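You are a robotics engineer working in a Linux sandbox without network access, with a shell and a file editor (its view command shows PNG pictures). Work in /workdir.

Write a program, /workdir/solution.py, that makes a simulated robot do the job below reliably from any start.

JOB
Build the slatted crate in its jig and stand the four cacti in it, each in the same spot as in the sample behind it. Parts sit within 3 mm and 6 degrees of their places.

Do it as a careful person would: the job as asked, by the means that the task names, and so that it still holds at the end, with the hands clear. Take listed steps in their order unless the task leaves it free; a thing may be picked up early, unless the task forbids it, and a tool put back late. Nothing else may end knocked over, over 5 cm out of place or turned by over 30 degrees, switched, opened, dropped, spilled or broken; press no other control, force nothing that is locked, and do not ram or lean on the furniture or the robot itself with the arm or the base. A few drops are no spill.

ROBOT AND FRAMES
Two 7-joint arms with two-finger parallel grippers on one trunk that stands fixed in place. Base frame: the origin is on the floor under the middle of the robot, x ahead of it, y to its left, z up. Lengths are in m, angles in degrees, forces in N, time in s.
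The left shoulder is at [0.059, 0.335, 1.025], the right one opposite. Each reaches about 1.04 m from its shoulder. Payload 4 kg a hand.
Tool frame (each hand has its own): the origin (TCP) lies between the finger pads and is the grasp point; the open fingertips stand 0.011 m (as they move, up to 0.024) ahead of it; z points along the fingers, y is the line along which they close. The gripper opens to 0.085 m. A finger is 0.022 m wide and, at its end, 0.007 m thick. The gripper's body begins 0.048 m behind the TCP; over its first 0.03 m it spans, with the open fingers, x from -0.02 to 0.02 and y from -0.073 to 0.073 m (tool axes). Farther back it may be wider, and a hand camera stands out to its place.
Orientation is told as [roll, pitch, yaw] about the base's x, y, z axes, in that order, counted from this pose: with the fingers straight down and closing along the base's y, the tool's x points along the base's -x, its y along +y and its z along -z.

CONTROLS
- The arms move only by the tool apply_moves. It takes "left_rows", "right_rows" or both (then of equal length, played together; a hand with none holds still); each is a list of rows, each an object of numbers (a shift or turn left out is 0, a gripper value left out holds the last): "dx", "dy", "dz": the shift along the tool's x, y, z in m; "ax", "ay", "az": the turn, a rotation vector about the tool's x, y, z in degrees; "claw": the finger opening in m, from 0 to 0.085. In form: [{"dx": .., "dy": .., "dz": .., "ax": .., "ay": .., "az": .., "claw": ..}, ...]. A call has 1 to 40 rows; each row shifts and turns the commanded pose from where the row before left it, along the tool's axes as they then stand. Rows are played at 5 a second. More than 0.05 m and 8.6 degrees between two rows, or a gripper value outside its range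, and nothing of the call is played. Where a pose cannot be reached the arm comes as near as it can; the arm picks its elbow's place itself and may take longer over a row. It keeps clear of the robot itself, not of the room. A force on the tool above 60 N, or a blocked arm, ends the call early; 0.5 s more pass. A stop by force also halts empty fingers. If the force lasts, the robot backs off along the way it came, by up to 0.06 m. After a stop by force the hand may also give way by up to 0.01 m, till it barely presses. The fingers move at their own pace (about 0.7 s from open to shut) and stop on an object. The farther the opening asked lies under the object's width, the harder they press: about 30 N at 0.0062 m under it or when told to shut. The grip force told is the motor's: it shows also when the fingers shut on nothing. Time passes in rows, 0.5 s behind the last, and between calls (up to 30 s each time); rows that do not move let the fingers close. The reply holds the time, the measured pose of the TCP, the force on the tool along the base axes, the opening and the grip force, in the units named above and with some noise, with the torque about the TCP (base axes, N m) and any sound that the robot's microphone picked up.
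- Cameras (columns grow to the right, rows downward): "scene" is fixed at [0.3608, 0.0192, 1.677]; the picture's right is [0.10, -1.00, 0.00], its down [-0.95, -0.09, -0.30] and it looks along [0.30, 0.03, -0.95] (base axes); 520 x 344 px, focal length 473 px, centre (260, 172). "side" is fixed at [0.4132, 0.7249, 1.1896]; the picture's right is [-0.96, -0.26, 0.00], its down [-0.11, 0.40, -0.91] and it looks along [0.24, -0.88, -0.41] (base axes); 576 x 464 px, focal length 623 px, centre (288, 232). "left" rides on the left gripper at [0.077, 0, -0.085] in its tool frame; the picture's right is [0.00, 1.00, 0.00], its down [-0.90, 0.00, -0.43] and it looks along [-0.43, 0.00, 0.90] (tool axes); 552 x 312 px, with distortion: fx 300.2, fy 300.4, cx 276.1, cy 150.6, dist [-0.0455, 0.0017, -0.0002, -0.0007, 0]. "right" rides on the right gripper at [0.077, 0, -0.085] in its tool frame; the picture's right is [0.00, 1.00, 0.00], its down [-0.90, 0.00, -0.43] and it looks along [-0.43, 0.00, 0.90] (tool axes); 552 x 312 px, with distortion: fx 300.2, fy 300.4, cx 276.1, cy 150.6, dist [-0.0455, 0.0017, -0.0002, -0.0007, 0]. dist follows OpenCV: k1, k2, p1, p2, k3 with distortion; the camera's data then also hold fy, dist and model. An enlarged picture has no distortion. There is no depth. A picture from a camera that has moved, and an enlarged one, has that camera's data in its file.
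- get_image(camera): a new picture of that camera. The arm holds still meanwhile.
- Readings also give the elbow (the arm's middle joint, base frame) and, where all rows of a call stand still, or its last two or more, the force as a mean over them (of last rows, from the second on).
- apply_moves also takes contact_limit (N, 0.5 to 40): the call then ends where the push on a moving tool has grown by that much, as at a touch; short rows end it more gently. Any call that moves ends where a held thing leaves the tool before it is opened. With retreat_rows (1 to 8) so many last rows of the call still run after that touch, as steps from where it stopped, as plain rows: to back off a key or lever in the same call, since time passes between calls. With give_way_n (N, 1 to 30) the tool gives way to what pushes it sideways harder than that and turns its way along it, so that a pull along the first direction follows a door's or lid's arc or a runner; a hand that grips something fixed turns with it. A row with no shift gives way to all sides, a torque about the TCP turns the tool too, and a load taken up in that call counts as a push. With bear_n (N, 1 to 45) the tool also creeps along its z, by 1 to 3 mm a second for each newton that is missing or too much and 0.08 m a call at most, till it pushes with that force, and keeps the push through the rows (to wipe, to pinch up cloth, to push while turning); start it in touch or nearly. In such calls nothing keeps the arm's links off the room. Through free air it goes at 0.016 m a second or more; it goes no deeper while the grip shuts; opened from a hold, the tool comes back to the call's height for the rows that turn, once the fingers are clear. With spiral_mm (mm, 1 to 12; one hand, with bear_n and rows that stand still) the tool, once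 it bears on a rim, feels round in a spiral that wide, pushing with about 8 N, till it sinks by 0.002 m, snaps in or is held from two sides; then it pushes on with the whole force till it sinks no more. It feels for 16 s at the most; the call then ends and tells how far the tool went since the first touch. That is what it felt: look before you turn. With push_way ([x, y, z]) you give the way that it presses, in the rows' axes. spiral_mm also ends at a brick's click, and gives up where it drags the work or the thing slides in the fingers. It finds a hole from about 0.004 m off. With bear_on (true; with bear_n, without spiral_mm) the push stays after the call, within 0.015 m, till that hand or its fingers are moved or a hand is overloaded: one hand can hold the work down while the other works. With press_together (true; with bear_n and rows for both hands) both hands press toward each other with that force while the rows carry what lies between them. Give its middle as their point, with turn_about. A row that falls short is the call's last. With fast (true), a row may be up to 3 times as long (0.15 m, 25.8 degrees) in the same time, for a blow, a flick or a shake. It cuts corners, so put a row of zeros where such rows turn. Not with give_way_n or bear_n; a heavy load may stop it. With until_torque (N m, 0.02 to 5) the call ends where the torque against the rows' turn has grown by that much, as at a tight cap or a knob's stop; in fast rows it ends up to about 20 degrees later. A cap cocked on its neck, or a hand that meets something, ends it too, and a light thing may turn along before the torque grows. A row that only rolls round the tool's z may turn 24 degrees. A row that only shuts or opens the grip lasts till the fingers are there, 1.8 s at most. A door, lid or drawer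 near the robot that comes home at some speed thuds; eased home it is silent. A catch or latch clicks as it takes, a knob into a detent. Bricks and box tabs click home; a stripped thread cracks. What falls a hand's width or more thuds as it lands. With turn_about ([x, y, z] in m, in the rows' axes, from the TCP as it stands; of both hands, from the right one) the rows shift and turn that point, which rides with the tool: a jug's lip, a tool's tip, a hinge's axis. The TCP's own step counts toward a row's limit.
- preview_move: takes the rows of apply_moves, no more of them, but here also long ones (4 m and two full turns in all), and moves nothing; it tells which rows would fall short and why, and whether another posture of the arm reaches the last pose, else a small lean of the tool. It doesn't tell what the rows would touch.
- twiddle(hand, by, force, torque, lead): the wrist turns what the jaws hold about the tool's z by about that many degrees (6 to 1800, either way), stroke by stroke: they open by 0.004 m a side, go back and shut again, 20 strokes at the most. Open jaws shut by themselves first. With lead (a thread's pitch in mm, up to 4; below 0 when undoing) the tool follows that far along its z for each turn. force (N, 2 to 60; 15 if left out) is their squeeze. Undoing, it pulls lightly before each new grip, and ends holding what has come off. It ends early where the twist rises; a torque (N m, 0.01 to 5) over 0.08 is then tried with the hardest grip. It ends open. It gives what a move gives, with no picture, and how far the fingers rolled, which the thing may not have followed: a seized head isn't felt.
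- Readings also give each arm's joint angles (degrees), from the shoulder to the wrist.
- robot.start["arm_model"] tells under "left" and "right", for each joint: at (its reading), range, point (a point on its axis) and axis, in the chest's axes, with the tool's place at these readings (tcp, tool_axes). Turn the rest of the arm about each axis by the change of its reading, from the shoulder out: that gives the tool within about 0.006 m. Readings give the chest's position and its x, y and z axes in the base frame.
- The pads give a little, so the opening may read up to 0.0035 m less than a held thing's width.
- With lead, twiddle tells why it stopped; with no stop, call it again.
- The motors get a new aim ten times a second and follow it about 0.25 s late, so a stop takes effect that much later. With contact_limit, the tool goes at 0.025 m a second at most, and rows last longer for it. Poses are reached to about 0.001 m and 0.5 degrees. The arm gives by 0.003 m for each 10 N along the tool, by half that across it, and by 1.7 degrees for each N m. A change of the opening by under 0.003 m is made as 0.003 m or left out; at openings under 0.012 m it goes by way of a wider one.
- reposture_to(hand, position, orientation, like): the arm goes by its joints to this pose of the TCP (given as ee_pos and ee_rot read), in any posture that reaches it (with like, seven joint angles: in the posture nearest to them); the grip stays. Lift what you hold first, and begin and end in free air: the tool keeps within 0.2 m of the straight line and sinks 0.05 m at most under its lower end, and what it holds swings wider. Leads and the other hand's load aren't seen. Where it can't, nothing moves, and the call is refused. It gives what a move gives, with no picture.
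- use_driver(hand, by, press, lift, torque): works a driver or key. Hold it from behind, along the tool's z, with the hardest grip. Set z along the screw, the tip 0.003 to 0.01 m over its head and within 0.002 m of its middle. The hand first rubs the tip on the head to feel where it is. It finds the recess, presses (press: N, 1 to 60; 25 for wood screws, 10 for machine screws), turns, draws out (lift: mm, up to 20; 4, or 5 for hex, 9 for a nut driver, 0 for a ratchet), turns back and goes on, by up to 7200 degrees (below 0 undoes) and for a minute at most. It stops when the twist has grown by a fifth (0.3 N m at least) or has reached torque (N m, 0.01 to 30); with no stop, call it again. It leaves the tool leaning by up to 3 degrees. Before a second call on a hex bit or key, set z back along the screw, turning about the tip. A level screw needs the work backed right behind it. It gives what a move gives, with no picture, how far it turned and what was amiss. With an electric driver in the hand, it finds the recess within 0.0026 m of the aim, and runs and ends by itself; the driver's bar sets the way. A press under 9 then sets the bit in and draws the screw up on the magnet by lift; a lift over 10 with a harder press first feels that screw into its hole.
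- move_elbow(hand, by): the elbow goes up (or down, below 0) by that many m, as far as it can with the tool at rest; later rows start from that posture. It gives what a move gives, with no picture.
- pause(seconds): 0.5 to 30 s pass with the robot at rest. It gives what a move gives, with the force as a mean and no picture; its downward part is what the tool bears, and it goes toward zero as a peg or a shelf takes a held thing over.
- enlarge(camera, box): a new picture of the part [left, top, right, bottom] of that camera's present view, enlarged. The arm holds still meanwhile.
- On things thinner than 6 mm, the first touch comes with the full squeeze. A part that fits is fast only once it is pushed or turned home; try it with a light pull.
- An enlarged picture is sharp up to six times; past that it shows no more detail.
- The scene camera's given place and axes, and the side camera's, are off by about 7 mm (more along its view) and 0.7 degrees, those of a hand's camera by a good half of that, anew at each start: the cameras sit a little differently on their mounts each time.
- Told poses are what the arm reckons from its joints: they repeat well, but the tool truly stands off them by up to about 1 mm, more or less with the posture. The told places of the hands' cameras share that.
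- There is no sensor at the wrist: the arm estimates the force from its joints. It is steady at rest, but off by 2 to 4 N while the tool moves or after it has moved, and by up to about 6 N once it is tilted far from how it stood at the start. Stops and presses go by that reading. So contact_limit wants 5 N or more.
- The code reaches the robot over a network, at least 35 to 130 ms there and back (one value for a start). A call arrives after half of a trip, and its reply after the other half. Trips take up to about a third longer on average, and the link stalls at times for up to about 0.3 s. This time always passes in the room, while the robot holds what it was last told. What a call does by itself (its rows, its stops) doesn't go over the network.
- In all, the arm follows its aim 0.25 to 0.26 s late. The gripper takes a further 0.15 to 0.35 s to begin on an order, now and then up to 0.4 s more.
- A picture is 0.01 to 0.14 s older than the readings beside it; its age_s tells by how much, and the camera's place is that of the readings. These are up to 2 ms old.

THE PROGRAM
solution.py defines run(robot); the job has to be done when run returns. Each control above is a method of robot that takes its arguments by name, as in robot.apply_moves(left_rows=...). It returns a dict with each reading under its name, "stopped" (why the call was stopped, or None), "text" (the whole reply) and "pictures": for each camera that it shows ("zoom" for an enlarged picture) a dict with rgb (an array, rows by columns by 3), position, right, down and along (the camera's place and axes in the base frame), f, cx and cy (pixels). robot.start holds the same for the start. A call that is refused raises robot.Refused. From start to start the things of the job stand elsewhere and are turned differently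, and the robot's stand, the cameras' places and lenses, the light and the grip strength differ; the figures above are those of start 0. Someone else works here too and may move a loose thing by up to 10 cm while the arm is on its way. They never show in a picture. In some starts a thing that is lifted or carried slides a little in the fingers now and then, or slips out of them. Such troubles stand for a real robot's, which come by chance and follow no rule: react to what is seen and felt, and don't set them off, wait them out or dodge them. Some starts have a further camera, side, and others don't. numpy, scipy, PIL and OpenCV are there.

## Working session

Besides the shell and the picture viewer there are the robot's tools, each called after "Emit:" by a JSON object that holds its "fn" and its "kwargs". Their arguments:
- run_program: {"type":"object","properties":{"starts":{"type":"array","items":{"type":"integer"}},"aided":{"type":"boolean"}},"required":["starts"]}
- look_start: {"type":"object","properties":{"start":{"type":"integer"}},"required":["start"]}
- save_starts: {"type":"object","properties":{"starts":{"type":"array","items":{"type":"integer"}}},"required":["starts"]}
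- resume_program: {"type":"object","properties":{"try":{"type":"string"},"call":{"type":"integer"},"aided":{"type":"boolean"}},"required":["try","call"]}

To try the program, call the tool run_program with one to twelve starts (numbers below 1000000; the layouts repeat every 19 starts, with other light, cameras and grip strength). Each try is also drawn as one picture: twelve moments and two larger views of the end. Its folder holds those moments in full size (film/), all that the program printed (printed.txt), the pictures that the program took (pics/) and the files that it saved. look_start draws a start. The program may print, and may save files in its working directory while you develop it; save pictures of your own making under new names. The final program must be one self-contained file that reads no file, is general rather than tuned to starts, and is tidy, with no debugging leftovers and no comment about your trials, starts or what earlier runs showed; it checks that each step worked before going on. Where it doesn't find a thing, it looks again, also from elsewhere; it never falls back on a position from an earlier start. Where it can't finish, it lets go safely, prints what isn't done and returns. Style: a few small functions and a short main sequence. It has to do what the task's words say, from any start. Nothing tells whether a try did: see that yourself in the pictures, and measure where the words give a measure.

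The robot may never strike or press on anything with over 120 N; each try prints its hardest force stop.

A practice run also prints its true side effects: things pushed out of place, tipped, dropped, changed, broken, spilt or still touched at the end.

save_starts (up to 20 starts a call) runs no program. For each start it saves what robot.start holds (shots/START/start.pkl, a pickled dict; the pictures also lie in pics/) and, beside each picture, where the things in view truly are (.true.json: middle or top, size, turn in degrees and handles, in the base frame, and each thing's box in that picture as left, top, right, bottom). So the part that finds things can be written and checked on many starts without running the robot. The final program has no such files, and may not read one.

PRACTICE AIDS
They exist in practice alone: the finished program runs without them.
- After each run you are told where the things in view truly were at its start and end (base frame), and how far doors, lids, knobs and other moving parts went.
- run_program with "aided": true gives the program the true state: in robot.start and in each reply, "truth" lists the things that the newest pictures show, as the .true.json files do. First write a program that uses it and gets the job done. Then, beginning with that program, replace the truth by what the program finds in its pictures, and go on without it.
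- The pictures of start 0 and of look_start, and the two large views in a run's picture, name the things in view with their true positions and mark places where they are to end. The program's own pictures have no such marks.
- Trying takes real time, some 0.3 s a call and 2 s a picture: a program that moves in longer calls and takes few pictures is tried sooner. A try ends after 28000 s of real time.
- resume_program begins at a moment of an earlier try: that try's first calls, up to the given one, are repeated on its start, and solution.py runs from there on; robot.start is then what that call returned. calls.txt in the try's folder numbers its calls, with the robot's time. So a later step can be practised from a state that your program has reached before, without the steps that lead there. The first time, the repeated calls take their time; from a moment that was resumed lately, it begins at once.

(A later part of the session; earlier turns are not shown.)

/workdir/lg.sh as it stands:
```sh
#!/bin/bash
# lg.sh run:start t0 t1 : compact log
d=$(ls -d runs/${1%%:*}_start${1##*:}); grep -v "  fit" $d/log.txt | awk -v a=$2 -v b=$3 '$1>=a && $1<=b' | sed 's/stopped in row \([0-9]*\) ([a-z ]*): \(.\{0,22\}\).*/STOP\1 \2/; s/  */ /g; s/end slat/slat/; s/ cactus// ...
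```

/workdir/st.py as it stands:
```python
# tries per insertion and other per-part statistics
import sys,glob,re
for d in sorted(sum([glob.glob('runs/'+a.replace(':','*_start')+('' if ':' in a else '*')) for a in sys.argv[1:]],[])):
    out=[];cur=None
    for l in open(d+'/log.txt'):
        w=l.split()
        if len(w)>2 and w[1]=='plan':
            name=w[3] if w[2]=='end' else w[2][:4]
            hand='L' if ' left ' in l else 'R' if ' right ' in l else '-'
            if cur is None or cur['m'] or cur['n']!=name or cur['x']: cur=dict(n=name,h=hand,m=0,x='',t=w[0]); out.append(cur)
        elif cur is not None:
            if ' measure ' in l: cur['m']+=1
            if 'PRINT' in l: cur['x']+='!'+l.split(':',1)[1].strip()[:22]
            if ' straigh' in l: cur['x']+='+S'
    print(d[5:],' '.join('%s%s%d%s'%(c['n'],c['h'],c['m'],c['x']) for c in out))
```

```bash
cd /workdir; python3 st.py 028 | cut -c1-330; grep END runs/028*/log.txt | cut -c1-200; grep "  fit" runs/028_start15/log.txt | tail -6 | cut -c1-120; grep -n "state" runs/028_start15/log.txt | awk '{printf "%s:%s ", $(NF>4?4:4), $NF}'; t=$(grep "too far" runs/028_start15/log.txt | head -1 | awk '{print $1}'); echo; ./lg.sh 028:15 $((t-40)) $((t+120)) | cut -c1-150 | head -40
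```

```text
028_start11 sideR9 sideR3 slatR6 slatL6 slatR6 sideL0 slatL6 slatL6 slatL6 barrR3 coluR3 clusR3 saguR3
028_start12 sideR3 sideR3 slatL9 slatL6 slatL6 slatL6 slatL6 slatL6 barrL3 coluR3 clusR3 saguR21
028_start13 sideR3 sideR3 slatL6 sideL0 slatL6 slatL18 sideL0 slatL30 slatL6 sideL0 slatL6 barrL3 coluR3 clusR3 saguR21
028_start15 sideR3 sideR3 slatL15!it has turned too far  slatL6 sideL0 slatL12 slatL15 slatL6 slatL6 slatL21!it has turned too far  slatL6 barr-0!there is no room to ta barr-0!there is no room to ta barr-0!there is no room to ta barr-0!there is no room to ta barr-0!there is no room to ta barr-0!there is no room to ta barr-0!ther
runs/028_start11/log.txt:  878 END [(' side', [0.723, -0.041, 0.773], 0), ('floor', [0.678, -0.041, 0.742], 0), (' side', [0.634, -0.041, 0.773], 0)]
runs/028_start12/log.txt:  927 END [(' side', [0.722, 0.009, 0.773], 0), ('floor', [0.678, 0.009, 0.742], 0), (' side', [0.634, 0.009, 0.773], 0)]
runs/028_start13/log.txt: 1070 END [(' side', [0.721, 0.059, 0.773], 0), ('floor', [0.677, 0.059, 0.742], 0), (' side', [0.634, 0.059, 0.773], 0)]
runs/028_start15/log.txt:  828 END [(' side', [0.723, 0.01, 0.773], 0), ('floor', [0.679, 0.01, 0.742], 0), (' side', [0.635, 0.01, 0.773], 0)]
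  109   fit [73, 74] [844.3  19.1] barrel [848.2  21.1  -0.4] 0.40
  109   fit [73, 74] [871.1 -18.2] cluster [875.5 -15.8 -48. ] 0.62
  137   fit [97, 98] [ 627. -135.] saguaro [ 624.5 -135.   -69. ] 0.63
  147   fit [105, 106] [ 765. -294.] column [ 753.7 -288.2   -4.5] 0.63
  156   fit [113, 114] [ 936. -156.] barrel [ 932.  -155.1    4.1] 0.74
  168   fit [121, 122] [510.  72.] cluster [515.1  79.7 -83.9] 0.60
122:side 147:side 173:slat 215:slat 259:slat 298:slat 340:slat 370:slat 400:slat 454:slat 484:cactus 484:cactus 484:cactus 484:cactus 484:cactus 484:cactus 484:cactus 484:cactus 484:cactus 484:cactus 484:cactus 484:cactus 
 271 L27 look_ov [179] slat d [1.1 1.2 0.4 0 0.1 0.4] 0.99 [627.5 160.8 744.9 0 0.1 0.7] true [626. 159. 744.] top 754 yaw -90.0 tilt 0
 275 #181 l 8 [627.6 160.7 768.9] F [-0.4, -1.9, 0.4] w 14.0 g 0.1 
 276 #182 l [627.4 159.3 769.3] F [-0.4, -3.4, -0.6] w 3.2 g 23.1 
 296 L30 measure [191, 192] slat d [0 0.7 3.1 0 0.3 0 ] 0.58 [678.2 -49.3 826.1 -0.2 -0.1 0.1] true [677. -48. 823.] top 833 yaw -90.0 tilt 0
 296 L31 measure [191, 192] slat d [-0.4 0.8 2.5 0 7.8 0 ] 0.53 [678.2 -49.3 825.5 -0.2 2.3 0.1] true [677. -48. 823.] top 833 yaw -90.0 tilt 0
 296 L32 measure [191, 192] slat d [-3.5 0.7 -2.2 0 1. 0 ] 0.38 [683.8 -49.3 820.5 -0.2 -10.9 0.1] true [677. -48. 823.] top 833 yaw -90.0 tilt 0
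 300 #194 l 7 [680.9 -46.4 838.6] F [-0.3, -1.6, -0.7] w 2.8 g 22.6 STOP6 the force on the tool 
 301 L35 measure [196, 197] slat d [0.7 0 -0.7 0 3.2 0 ] 0.52 [679.7 -46.9 823.3 0.1 -3.5 0.7] true [679. -46. 821.] top 834 yaw -89.0 tilt 4
 301 L36 measure [196, 197] slat d [0 0.2 -4.1 0 4.8 0 ] 0.32 [679.2 -47. 820.2 0.1 4.9 0.7] true [679. -46. 821.] top 834 yaw -89.0 tilt 4
 301 L37 measure [196, 197] slat d [0.9 0 -0.3 0 -5.5 0 ] 0.48 [679.7 -46.9 823.7 0.1 -4.8 0.7] true [679. -46. 821.] top 834 yaw -89.0 tilt 4
 302 L40 measure [199, 200] slat d [0.3 0 0.4 0 1.3 0 ] 0.41 [679. -47.4 822.5 0.1 -4.8 0.7] true [678. -47. 820.] top 833 yaw -89.0 tilt 4
 302 L41 measure [199, 200] slat d [-0.8 0.1 -2.9 0 3.6 0 ] 0.37 [679.1 -47.6 819.6 0.1 2.9 0.7] true [678. -47. 820.] top 833 yaw -89.0 tilt 4
 302 L42 measure [199, 200] slat d [-3.9 0 -3.2 0 -2.8 0 ] 0.34 [684. -47.5 818.7 0.1 -10.7 0.7] true [678. -47. 820.] top 833 yaw -89.0 tilt 4
 307 #202 l 7 [682.1 -46.6 835.5] F [-1.2, -0.5, 5.8] w 2.8 g 22.9 
 309 L45 measure [205, 206] slat d [0.6 0 0.8 0 7. 0 ] 0.51 [677.1 -47.1 823.6 0 -6.8 0.2] true [678. -46. 822.] top 836 yaw -90.0 tilt 7
 309 L46 measure [205, 206] slat d [-0.5 0.2 -6.6 0 6. 0 ] 0.34 [676.7 -47.3 816.7 0 4.2 0.2] true [678. -46. 822.] top 836 yaw -90.0 tilt 7
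 309 L47 measure [205, 206] slat d [0.6 0 0.9 0 -2.6 0 ] 0.50 [677.1 -47.1 823.6 0 -7.2 0.2] true [678. -46. 822.] top 836 yaw -90.0 tilt 7
 311 L50 measure [208, 209] slat d [-1.4 0 0.2 0 0.2 0 ] 0.50 [678.6 -47.3 823.9 -0.1 -7. 0.7] true [678. -46. 822.] top 836 yaw -89.0 tilt 7
 311 L51 measure [208, 209] slat d [-2.1 0 -3.8 0 5.1 0 ] 0.33 [678.8 -47.4 820.2 -0.1 -2. 0.7] true [678. -46. 822.] top 836 yaw -89.0 tilt 7
 311 L52 measure [208, 209] slat d [-5.5 0.7 5.5 0 0.3 0 ] 0.43 [684. -48. 829. -0.1 -17.2 0.7] true [678. -46. 822.] top 836 yaw -89.0 tilt 7
 311 PRINT slat: it has turned too far in the fingers
 320 #213 l 6 [629.5 159.3 767.3] F [-0.4, 0.1, 1.4] w 3.2 g 22.8 STOP12 the force on the tool 
 322 #214 l [629.5 159.3 767.3] F [-0.1, -0.1, 1.1] w 12.9 g 0.0 
 323 state 215 slat
 323 plan slat 0.2 left [0 9. 180.3] [0 9. 180.5] 3 [678.9 -47.5 757.4] 0.1s
 335 L53 look_ov [219] slat d [-1.1 1.1 0.4 0 0.1 0.8] 0.99 [625.3 160.7 744.9 0 0.1 1.1] true [624. 159. 744.] top 754 yaw -90.0 tilt 0
 338 #221 l 8 [625.1 160.7 768.3] F [-0.1, -0.9, -1.0] w 12.9 g 0.1 
 340 #222 l [625.1 159.4 768.5] F [0.0, -3.2, -1.5] w 3.2 g 23.2 
 360 L56 measure [231, 232] slat d [0.1 -0.3 1.3 0 -0.5 0 ] 0.57 [677. -48.3 824.2 0.1 0.7 0.5] true [678. -48. 823.] top 833 yaw -89.0 tilt 0
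 360 L57 measure [231, 232] slat d [-0.1 -0.3 0.8 0 8. 0 ] 0.57 [677. -48.3 823.8 0.1 2.2 0.5] true [678. -48. 823.] top 833 yaw -89.0 tilt 0
 360 L58 measure [231, 232] slat d [-4.9 0.1 -3.6 0 1.1 0 ] 0.38 [684. -48.6 819.1 0.1 -10.9 0.5] true [678. -48. 823.] top 833 yaw -89.0 tilt 0
 363 #234 l 7 [681. -47.4 831.7] F [0.1, -1.8, 1.4] w 2.8 g 22.8 
 365 L61 measure [236, 237] slat d [0 0.1 0.4 0 0.1 0 ] 0.55 [679.8 -48.3 823.9 0.2 -0.2 0.6] true [680. -47. 822.] top 832 yaw -89.0 tilt 0
 365 L62 measure [236, 237] slat d [-0.6 -0.1 -1.8 0 4.8 0 ] 0.39 [679.5 -48. 822. 0.2 5.1 0.6] true [680. -47. 822.] top 832 yaw -89.0 tilt 0
 365 L63 measure [236, 237] slat d [-2.9 0 -5.1 0 0.6 0 ] 0.34 [684.2 -48.1 818.2 0.2 -10.7 0.6] true [680. -47. 822.] top 832 yaw -89.0 tilt 0
 370 #238 l 7 [680.7 -47.5 782.3] F [-1.3, -1.3, -1.2] w 2.8 g 23.1 
 371 #239 l 7 [680.4 -47.4 781.7] F [-1.9, -1.6, -0.4] w 2.8 g 22.8 STOP6 the force on the tool 
 373 #240 l [681.2 -46.4 781.5] F [0.2, -0.6, -0.3] w 12.9 g 0.1 
 375 L66 judge [242, 243] slat d [0.6 0.5 -0.4 0 -0.2 0.4] 0.69 [679.5 -47. 757. 0 -0.2 0.9] true [680. -47. 758.] top 767 yaw -90.0 tilt 0
 375 L67 lean [242, 243] side d [0.4 0.1 -0.2 0.1 0 0 ] 0.56 [627.9 10.5 806.8 0.1 0 90.5] true [635. 10. 773.] top 807 yaw 90.0 tilt 0
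```

Emit:
{"fn": "look_start", "kwargs": {"start": 15}}

```text
time: 0.0
left_ee_pos: [0.4817, 0.2531, 1.0387]
left_ee_rot: [0.0, -0.1, 0.0]
left_wrist_force: [0.0, 0.0, 0.0]
left_ft_torque: [0.0, 0.0, 0.0]
left_gripper_width: 0.0851
left_grasp_force: 0.1
left_joint angles: [-9.4, 19.4, -27.4, 86.7, 9.1, 76.0, 161.1]
left_elbow: [0.1939, 0.3579, 1.4231]
right_ee_pos: [0.4449, -0.1157, 1.0429]
right_ee_rot: [0.0, 0.0, 0.0]
right_wrist_force: [0.0, 0.0, 0.0]
right_ft_torque: [0.0, 0.0, 0.0]
right_gripper_width: 0.0851
right_grasp_force: 0.1
right_joint angles: [5.5, 22.3, -34.7, 83.6, 12.7, 78.1, 139.2]
right_elbow: [0.2158, -0.3221, 1.4159]
chest position: [-0.0, -0.0001, 1.0248]
chest axes: [[1.0, -0.0004, 0.0], [0.0004, 1.0, 0.0], [0.0, 0.0, 1.0]]
pictures: runs/029_start15/pics/000_scene.png, runs/029_start15/pics/000_right.png, runs/029_start15/pics/000_left.png, runs/029_start15/pics/000_side.png
```

```bash
cd /workdir && ls && wc -l src/*.py && cat src/a_base.py
```

```text
__pycache__
dev.py
dv.py
e1.py
e2.py
e3.py
e4.py
e5.py
e6.py
e7.py
e8.py
ed.py
final.py
fitdev.py
g1.py
lg.sh
m1.py
m2.py
m3.py
m4.py
m5.py
mk.sh
mkt.sh
mont.py
pics
runs
rv.py
shots
show.py
sm.py
solution.py
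src
src_020
src_024
st.py
start0
t1.py
t10.py
t11.py
t2.py
t20.py
t21.py
t22.py
t23.py
t24.py
t25.py
t26.py
t27.py
t28.py
t29.py
t3.py
t30.py
t31.py
t32.py
t33.py
t34.py
t35.py
t36.py
t37.py
t38.py
t39.py
t4.py
t40.py
t41.py
t42.py
t5.py
t6.py
t7.py
t8.py
t9.py
tests
tr.py
truth.py
util.py
v
zoomidx.py
  428 src/a_base.py
  106 src/b_vision.py
  201 src/c_parts.py
  139 src/d_survey.py
  534 src/e_job.py
    7 src/t_reach.py
   31 src/t_survey.py
  137 src/z_debug.py
 1583 total
"""Build the slatted crate in its jig, then stand the four cacti in it as in the sample.

Lengths are in mm, angles in degrees, and poses are 4x4 matrices in the base frame.
A hand's pose has its origin at the shut fingertips, z toward the wrist, y along the
line on which the fingers close, and the hand camera on its -x side.
"""
import contextlib
import itertools
import warnings
from collections import namedtuple

import cv2
import numpy as np
from numpy.linalg import inv, norm
from scipy.ndimage import map_coordinates
from scipy.optimize import least_squares
from scipy.spatial.transform import Rotation

warnings.filterwarnings("ignore", "Gimbal lock")


class Stuck(Exception):
    """A step cannot be carried on."""


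class Lost(Stuck):
    """A part is not seen where it was last known to be."""

    def __init__(self, part, why):
        super().__init__(why)
        self.part = part


# ---------------------------------------------------------------- geometry

def frames(values):
    """Poses from rows of x, y, z, roll, pitch, yaw."""
    values = np.asarray(values, float)
    poses = np.tile(np.eye(4), values.shape[:-1] + (1, 1))
    poses[..., :3, :3] = Rotation.from_euler("xyz", values[..., 3:], degrees=True).as_matrix()
    poses[..., :3, 3] = values[..., :3]
    return poses


def frame(x=0, y=0, z=0, roll=0, pitch=0, yaw=0):
    return frames([x, y, z, roll, pitch, yaw])


def angles(pose):
    return Rotation.from_matrix(pose[:3, :3]).as_euler("xyz", degrees=True)


def values_of(pose):
    return np.r_[pose[:3, 3], angles(pose)]


def carry(pose, points):
    """Points given in a frame (or in each of a stack of frames), in the frame's parent."""
    return np.asarray(points, float) @ np.swapaxes(pose[..., :3, :3], -1, -2) + pose[..., None, :3, 3]


def raised(pose, by):
    return frame(z=by) @ pose


def mismatch(pose, goal):
    """Distance and angle between two poses."""
    turn = Rotation.from_matrix(pose[:3, :3].T @ goal[:3, :3]).magnitude()
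    return norm(pose[:3, 3] - goal[:3, 3]), np.degrees(turn)


def pieces_of(a, b, step):
    """Short pieces (pairs of points) spread along a line."""
    count = max(1, int(norm(b - a) / step))
    middles = a + np.outer((np.arange(count) + 1) / (count + 1), b - a)
    return np.stack([middles, middles + 0.1 * (b - a) / norm(b - a)], axis=1)


def edges(corners, z, closed=True, step=2.0):
    """Pieces along the rim of a level face; the bright face lies to their left."""
    corners = np.c_[np.array(corners, float), np.full(len(corners), z)]
    sides = zip(corners if closed else corners[:-1], np.roll(corners, -1, axis=0))
    return np.concatenate([pieces_of(a, b, step) for a, b in sides])


def square(x, y, half_x, half_y):
    return [(x + i * half_x, y + j * half_y) for i, j in ((-1, -1), (1, -1), (1, 1), (-1, 1))]


def circle(x, y, radius, count=20):
    return [(x + radius * np.cos(a), y + radius * np.sin(a)) for a in np.arange(count) * 2 * np.pi / count]


def moved(pose, pieces):
    return carry(pose, pieces.reshape(-1, 3)).reshape(pieces.shape)


def lattice(*axes):
    return np.stack(np.meshgrid(*axes, indexing="ij"), axis=-1).reshape(-1, len(axes)).astype(float)


def ring(half_x, half_y, z):
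    shares = np.linspace(-1, 1, 5)
    return np.r_[lattice(half_x * shares, [-half_y, half_y], [z]), lattice([-half_x, half_x], half_y * shares, [z])]


def axis(*heights):
    return lattice([0], [0], heights)


def block(low, high, step, radius=0.0):
    """Spheres (x, y, z, radius) that fill a box."""
    return lattice(*[np.linspace(a, b, int(np.ceil((b - a) / step)) + 1) for a, b in zip(low, high)], [radius])


def shifted(pose, spheres):
    return np.c_[carry(pose, spheres[:, :3]), spheres[:, 3]]


# ---------------------------------------------------------------- the kit

TABLE, OVER_ALL = 730.0, 865.0
QUARTERS = [(1, 1), (1, -1), (-1, 1), (-1, -1)]

# The crate's frame lies in the middle of its floor, level with the tops of the two battens.
HOLES = [frame(17.5 * i, 23 * j, -9) for i, j in QUARTERS]
SIDE_SEATS = [frame(-50.6, 0, 59, yaw=90), frame(50.6, 0, 59, yaw=-90)]
SLAT_SEATS = [frame(0, y, 9.5 + 19 * level) for level in range(3) for y in (-58, 58)]
SOCKET_EDGES = np.concatenate([edges(square(41.5 * i, 58 * j, 3.7, 3.7)[::-1], 0, step=1.2) for i, j in QUARTERS])
HOLE_EDGES = np.concatenate([edges(circle(*hole[:2, 3], 11.4)[::-1], -3.1) for hole in HOLES])
FLOOR_EDGES = np.concatenate([SOCKET_EDGES, HOLE_EDGES])

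# A side's frame lies over the middle of its top slat, level with the post tops; y points outward.
POST_EDGES = np.concatenate(
    [edges(line, 0, False, 1.0) for x in (-58, 58) for line in (
        [(x - 6, -2), (x - 6, -14.5), (x - 3, -14.5)], [(x + 3, -14.5), (x + 6, -14.5), (x + 6, -2)],
        [(x - 2, -9.9), (x + 2, -9.9)])])
SIDE_EDGES = np.concatenate([POST_EDGES, edges([(-50, -1.5), (50, -1.5)], -4, False, 2.5),
                             edges([(66, -1.5), (66, 1.5), (-66, 1.5), (-66, -1.5)], -4, False, 2.5)])
WALL_EDGES = np.concatenate([moved(seat, SIDE_EDGES) for seat in SIDE_SEATS])

# An end slat's frame lies in its middle, with x along it.
HALF_SLAT = np.concatenate([edges([(-32, -1.5), (32, -1.5)], 8, False, 1.5),
                            edges([(33, -1.3), (38.3, -1.3)], 9.5, False, 1.2),
                            edges([(-38.3, -1.3), (-33, -1.3)], 9.5, False, 1.2),
                            edges([(39.9, -1.2), (39.9, 1.2)], 8, False, 0.3)])
SLAT_EDGES = np.concatenate([HALF_SLAT, moved(frame(yaw=180), HALF_SLAT)])
SLAT_RIM = np.concatenate([moved(frame(roll=90) @ frame(yaw=yaw), edges(line, 0, False, step)) for yaw in (0, 180)
                           for line, step in (([(-32, -8), (32, -8)], 1.5), ([(39.9, -7.5), (39.9, 7.5)], 0.5),
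                                              ([(33.5, -9.5), (38, -9.5)], 1), ([(-38, -9.5), (-33.5, -9.5)], 1))])

TOP_EDGES = np.concatenate([WALL_EDGES] + [moved(seat, SLAT_EDGES) for seat in SLAT_SEATS[-2:]])

# Where the parts stand in their racks, whose frames lie on the table under their middles.
SIDE_SLOTS = [frame(x, 0, 73, yaw=-90) for x in (-17.5, 30.5)]
SLAT_SLOTS = [frame(x, y, 14.5) for y in (-36, 0, 36) for x in (-57, 57)]

# The parts as boxes (low corner, high corner).
SIDE_BOXES = ([((-66, -1.5, low), (66, 1.5, high)) for low, high in ((-20, -4), (-39, -23), (-58, -42), (-68, -60.5))]
              + [((x - 6, -14.5, -59), (x + 6, -1.5, 0)) for x in (-58, 58)]
              + [((x - 3, -12, -67), (x + 3, -6, -59)) for x in (-58, 58)])
SLAT_BOXES = [((-39.9, -1.5, -8), (39.9, 1.5, 8))] + [((x - 3, -1.5, -9.5), (x + 3, 1.5, 9.5)) for x in (-36, 36)]

# The tops of the jig with the floor in it, and of the racks.
JIG_BULK = np.r_[block((-68, -85, -12), (68, 85, -12), 10), block((-52, -68, 0), (52, 68, 0), 10)]
SIDE_RACK_BULK = np.concatenate([block((-49, -78, 5), (49, 78, 5), 10)] + [
    block((x - 8, y - 9, 14), (x + 8, y + 9, 14), 9) for x in (-26.5, 21.5) for y in (-58, 58)])
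SLAT_RACK_BULK = np.concatenate([block((-109, -57, 5), (109, 57, 5), 10)] + [
    shifted(slot, block((-35, -6.5, -2), (35, 6.5, -2), 14)) for slot in SLAT_SLOTS])


# ---------------------------------------------------------------- hands and cameras

TIP, WRIST, UPPER_ARM, FOREARM, REACH = 24.0, 333.5, 421.0, 314.5, 732.0
TOOL_AXES = np.diag([-1.0, 1.0, -1.0])
SQUEEZE = 8
ARM_PLAY = np.array([0.6, 0.6, 0.6, 0.2, 0.2, 0.2])


def tuck(opening):
    """How far the fingertips draw back as they open."""
    return 57 - np.sqrt(57 ** 2 - (opening / 2 - 6) ** 2)


def hand_boxes(opening):
    """The hand's bulk as boxes (low corner, high corner); the first ten are its fingers and palm."""
    gap = opening / 2
    half = [((-11, gap, tuck(opening)), (11, gap + 12, 36)), ((-14, gap, 36), (14, gap + 22, 42)),
            ((-14, gap, 42), (14, gap + 36, 57)), ((-19, 0, 57), (19, gap + 48, 72)),
            ((-19, 0, 72), (19, 68, 115))]
    other = [((x0, -y1, z0), (x1, -y0, z1)) for (x0, y0, z0), (x1, y1, z1) in half]
    rest = [((-46, -46, 115), (46, 46, 380)), ((30, -17, 102), (56, 17, 142)),
            ((-101, -20, 102), (-40, 20, 140)), ((-85, -47, 148), (0, 47, 195))]
    return np.array(half + other + rest, float)


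def hand_bulk(opening, step):
    return np.concatenate([block(low, high, step) for low, high in hand_boxes(opening)])


def ramp(value, low, high):
    return np.clip((value - low) / (high - low), 0, 1)


class View:
    """One undistorted picture, with its camera's pose, its colour maps and what the hands hide."""

    def __init__(self, picture, mount, hands):
        self.told = np.eye(4)
        axes = np.column_stack([picture[key] for key in ("right", "down", "along")])
        self.told[:3, :3] = Rotation.from_matrix(axes).as_matrix()
        self.told[:3, 3] = 1000 * np.asarray(picture["position"])
        self.pose = self.told @ mount
        self.f, self.centre = picture["f"], np.array([picture["cx"], picture["cy"]]) - 0.5
        self.rgb = np.asarray(picture["rgb"], np.float32)
        self.white = self.rgb.min(axis=2)
        self.shades = np.log(cv2.GaussianBlur(self.rgb, (0, 0), 0.8) + 6)
        red, green, blue = np.moveaxis(self.shades, 2, 0)
        plant = ramp(green - np.maximum(red, blue), 0.11, 0.23)
        self.colours = {
            "green": plant,
            "red": ramp(red - green, 0.05, 0.35),
            "yellow": ramp(np.minimum(red, green) - blue, 0.30, 0.50) * (1 - plant),
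            "pink": ramp(np.minimum(red - 0.1, blue + 0.1) - green, 0.08, 0.20),
            "blue": ramp(blue - red, 0.15, 0.55),
            "grey": (1 - ramp(abs(blue - red), 0.15, 0.32)) * (1 - plant),
            "board": ramp(red - blue, 0.18, 0.36),
            "table": ramp(blue - red, 0.05, 0.20),
            "white": ramp(self.white, 110, 180) * (1 - ramp(blue - red, 0.10, 0.25)),
        }
        self.colours["pale"] = self.colours["grey"] * ramp(self.white, 45, 85)
        self.free = np.ones(self.white.shape, np.uint8)
        for pose, opening in hands:
            for low, high in hand_boxes(opening)[:10]:
                corners = carry(pose, lattice(*zip(low - 1.5, high + 1.5)))
                if carry(inv(self.pose), corners)[:, 2].min() > 5:
                    blot(self.free, self.pixels(corners))

    def pixels(self, points):
        local = (points - self.pose[:3, 3]) @ self.pose[:3, :3]
        return self.centre + self.f * local[..., :2] / np.maximum(local[..., 2:], 1.0)

    def rays(self, pixels):
        return np.c_[(pixels - self.centre) / self.f, np.ones(len(pixels))] @ self.pose[:3, :3].T

    def scale(self, point):
        """Pixels for each mm at that point."""
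        return self.f / max(carry(inv(self.pose), [point])[0, 2], 20.0)

    def sees(self, points):
        return read(self.free, self.pixels(points), order=0) > 0

    def clear_of(self, bodies, points):
        """Which points lie, in the picture, outside the outlines of some bodies made of spheres."""
        free = np.ones_like(self.free)
        for spheres in bodies:
            corners = spheres[:, None, :3] + (spheres[:, None, 3:] + 1) * np.r_[np.eye(3), -np.eye(3)]
            blot(free, self.pixels(corners.reshape(-1, 3)))
        return read(free, self.pixels(points), order=0) > 0


def blot(image, pixels):
    cv2.fillConvexPoly(image, cv2.convexHull(pixels.round().astype(np.int32)), 0)


def read(image, pixels, order=1):
    return map_coordinates(image, [pixels[..., 1], pixels[..., 0]], order=order)


class Hand:
    """One arm with its gripper and its camera."""

    def __init__(self, robot, name):
        self.robot, self.name, self.reading = robot, name, robot.start
        self.side = 1 if name == "left" else -1
        self.other = self.load = None
        self.aim = self.pose
        self.shoulder = 1000 * (np.array(robot.start["chest position"]) + robot.start["arm_model"][name]["point"][1])
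        self.mount = np.eye(4)
        self.lens = View(robot.start["pictures"][name], self.mount, [])
        self.camera = inv(self.pose) @ self.lens.told

    @property
    def pose(self):
        position = 1000 * np.array(self.reading[self.name + "_ee_pos"])
        return frame(*position, *self.reading[self.name + "_ee_rot"]) @ frame(z=-TIP)

    @property
    def opening(self):
        return 1000 * self.reading[self.name + "_gripper_width"]

    def holds(self, grip):
        """Whether something of about the grip's width keeps the fingers from the opening that they shut to."""
        return max(grip.width - SQUEEZE, 0) + 1.4 < self.opening < grip.width + 5

    def turn_of(self, pose):
        """Roll, pitch and yaw, the yaw counted the way round that this wrist can turn."""
        roll, pitch, yaw = angles(pose)
        return np.array([roll, pitch, self.side * ((self.side * yaw + 25) % 360 - 25)])

    def stretch(self, pose):
        return norm(carry(pose, [(0, 0, WRIST)])[0] - self.shoulder)

    def strain(self, pose):
        """A cost for taking a pose with the elbow up; infinite beyond the joints' ranges."""
        arm = carry(pose, [(0, 0, WRIST)])[0] - self.shoulder
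        span, bearing = norm(arm), np.arctan2(arm[1], arm[0])
        if span > REACH:
            return np.inf
        slope = np.arcsin(arm[2] / span) - np.arccos((span ** 2 + FOREARM ** 2 - UPPER_ARM ** 2) / (2 * span * FOREARM))
        ahead, _, up = -pose[:3, 2] @ frame(pitch=-np.degrees(slope), yaw=np.degrees(bearing))[:3, :3]
        twist = self.side * (self.turn_of(pose)[2] - np.degrees(bearing))
        if up > -0.35 or ahead < -0.33 or not 15 < twist < 335:
            return np.inf
        return max(span - 700, 0) ** 2 / 400

    def reaching(self, pose, pivot):
        """The pose, leant about a point toward the shoulder as far as it takes to reach it."""
        hinge = np.cross(pose[:3, 2], self.shoulder - pivot)
        lean = np.eye(4)
        lean[:3, :3] = Rotation.from_rotvec(hinge / norm(hinge), degrees=True).as_matrix()
        for _ in range(40):
            if self.stretch(pose) > REACH - 4:
                pose = frame(*pivot) @ lean @ frame(*-pivot) @ pose
        return pose

    def play(self, rows, **limits):
        for first in range(0, len(rows), 40):
            self.reading = self.robot.apply_moves(**{self.name + "_rows": rows[first:first + 40]}, **limits)
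            if self.reading["stopped"] or "out of reach" in self.reading["text"]:
                return False
        return True

    def move(self, goal, step=30.0, opening=None, **limits):
        """Go to a pose, with the wrist on a straight course; False if that was cut short."""
        here = self.aim
        turns = np.array([self.turn_of(here), self.turn_of(goal)])
        wrists = np.array([carry(pose, [(0, 0, WRIST)])[0] for pose in (here, goal)])
        length = max(norm(wrists[1] - wrists[0]), mismatch(here, goal)[0])
        count = int(max(length / step, np.abs(turns[1] - turns[0]).sum() / 7.5)) + 1
        rows, last = [], here @ frame(z=TIP)
        for share in np.arange(1, count + 1) / count:
            blend = np.array([1 - share, share])
            pose = frame(*(blend @ wrists), *(blend @ turns)) @ frame(z=-WRIST)
            pose[2, 3] = blend @ [here[2, 3], goal[2, 3]]
            tool = pose @ frame(z=TIP)
            change = inv(last) @ tool
            shift = TOOL_AXES @ change[:3, 3] / 1000
            turn = TOOL_AXES @ Rotation.from_matrix(change[:3, :3]).as_rotvec(degrees=True)
            rows.append(dict(zip(("dx", "dy", "dz", "ax", "ay", "az"), map(float, [*shift, *turn]))))
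            last = tool
        if opening is not None:
            rows[0]["claw"] = opening / 1000
        free = self.play(rows + [{"dx": 0.0}], **limits)
        # Rows start from the pose last aimed at. The arm's own play is only partly chased, a push not at all.
        gap = values_of(inv(goal) @ self.pose)
        self.aim = goal if free and limits else goal @ frames(gap - 0.7 * np.clip(gap, -ARM_PLAY, ARM_PLAY))
        if self.load and not self.holds(self.load.grip):
            self.load = None
            raise Stuck("it slipped out of the fingers")
        return free

    def feel(self, goal, step, force):
        """Move until a touch of that force, and leave no push behind; False if there was such a touch."""
        free = self.move(goal, step, contact_limit=force)
        if free and self.pose[2, 3] - goal[2, 3] > 1.8:
            self.move(self.pose)
        return free

    def grip(self, opening):
        self.load = None
        self.play([{"claw": opening / 1000}, {"dx": 0.0}])

    def aiming(self, target, distance, yaw, pitch):
        """The pose from which the camera has the target in the middle of its picture."""
        pose = frame(*target, pitch=pitch, yaw=yaw) @ frame(*-carry(self.camera, [(0, 0, distance)])[0])
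        return self.reaching(pose, np.array(target))

    def over(self, pose, by):
        """The pose drawn back upward along the fingers' faces."""
        up = (0, 0, 1) - pose[2, 1] * pose[:3, 1]
        pose = frame(*by * up / norm(up)) @ pose
        return self.reaching(pose, pose[:3, 3])

    def hanging(self, pose):
        """The pose with the fingers straight down under the same wrist, and at the same height."""
        tip = np.array([*carry(pose, [(0, 0, WRIST)])[0, :2], pose[2, 3]])
        return self.reaching(frame(*tip, yaw=angles(pose)[2]), tip)

    def aloft(self, pose, height):
        """The pose lifted to a height for travelling, and drawn back from under the window sill."""
        tip = np.array([min(pose[0, 3], 845), pose[1, 3], max(pose[2, 3], height)])
        return self.reaching(frame(*(tip - pose[:3, 3])) @ pose, tip)

    def travel(self, goal, height=OVER_ALL + 20, opening=None):
        """Go up, across and down to a pose."""
        if mismatch(self.pose, goal)[0] < 25 and mismatch(self.pose, goal)[1] < 20:
            return self.move(goal, 8, opening)
        return (self.move(self.aloft(self.pose, height), 15) and self.move(self.aloft(goal, height), 30, opening)
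                and self.move(goal, 15))

    def rest(self):
        """Go aside, with the arm in its usual posture."""
        place = frame(450, 360 * self.side, 1020, yaw=20 * self.side)
        if mismatch(self.pose, place)[0] > 5:
            self.move(self.aloft(self.pose, OVER_ALL + 20), 15)
            self.move(place)
        joints = self.reading[self.name + "_joint angles"]
        if mismatch(self.pose, place)[0] > 5 or abs(joints[4]) > 70 or joints[5] < 30:
            self.reading = self.robot.reposture_to(
                hand=self.name, position=list((place @ frame(z=TIP))[:3, 3] / 1000), orientation=list(angles(place)),
                like=self.robot.start[self.name + "_joint angles"])
            self.aim = self.pose

    def look(self, points=None, margin=12.0):
        """A picture, enlarged to the given points with that margin round them."""
        size = np.array(self.lens.white.shape[::-1], float)
        middle, span = size / 2, size
        if points is not None:
            self.lens.pose = self.pose @ self.camera @ self.mount
            pixels = np.clip(self.lens.pixels(points), 0, size)
            low, high = pixels.min(axis=0), pixels.max(axis=0)
            extent = high - low + 2 * margin * self.lens.scale(points.mean(axis=0))
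            span = size * np.clip((extent / size).max(), 0.2, 1)
            middle = np.clip((low + high) / 2, span / 2, size - span / 2)
        box = [int(round(v)) for v in (*(middle - span / 2), *(middle + span / 2))]
        picture = self.robot.enlarge(camera=self.name, box=box)["pictures"]["zoom"]
        return View(picture, self.mount, [(hand.pose, hand.opening) for hand in (self, self.other)])
```

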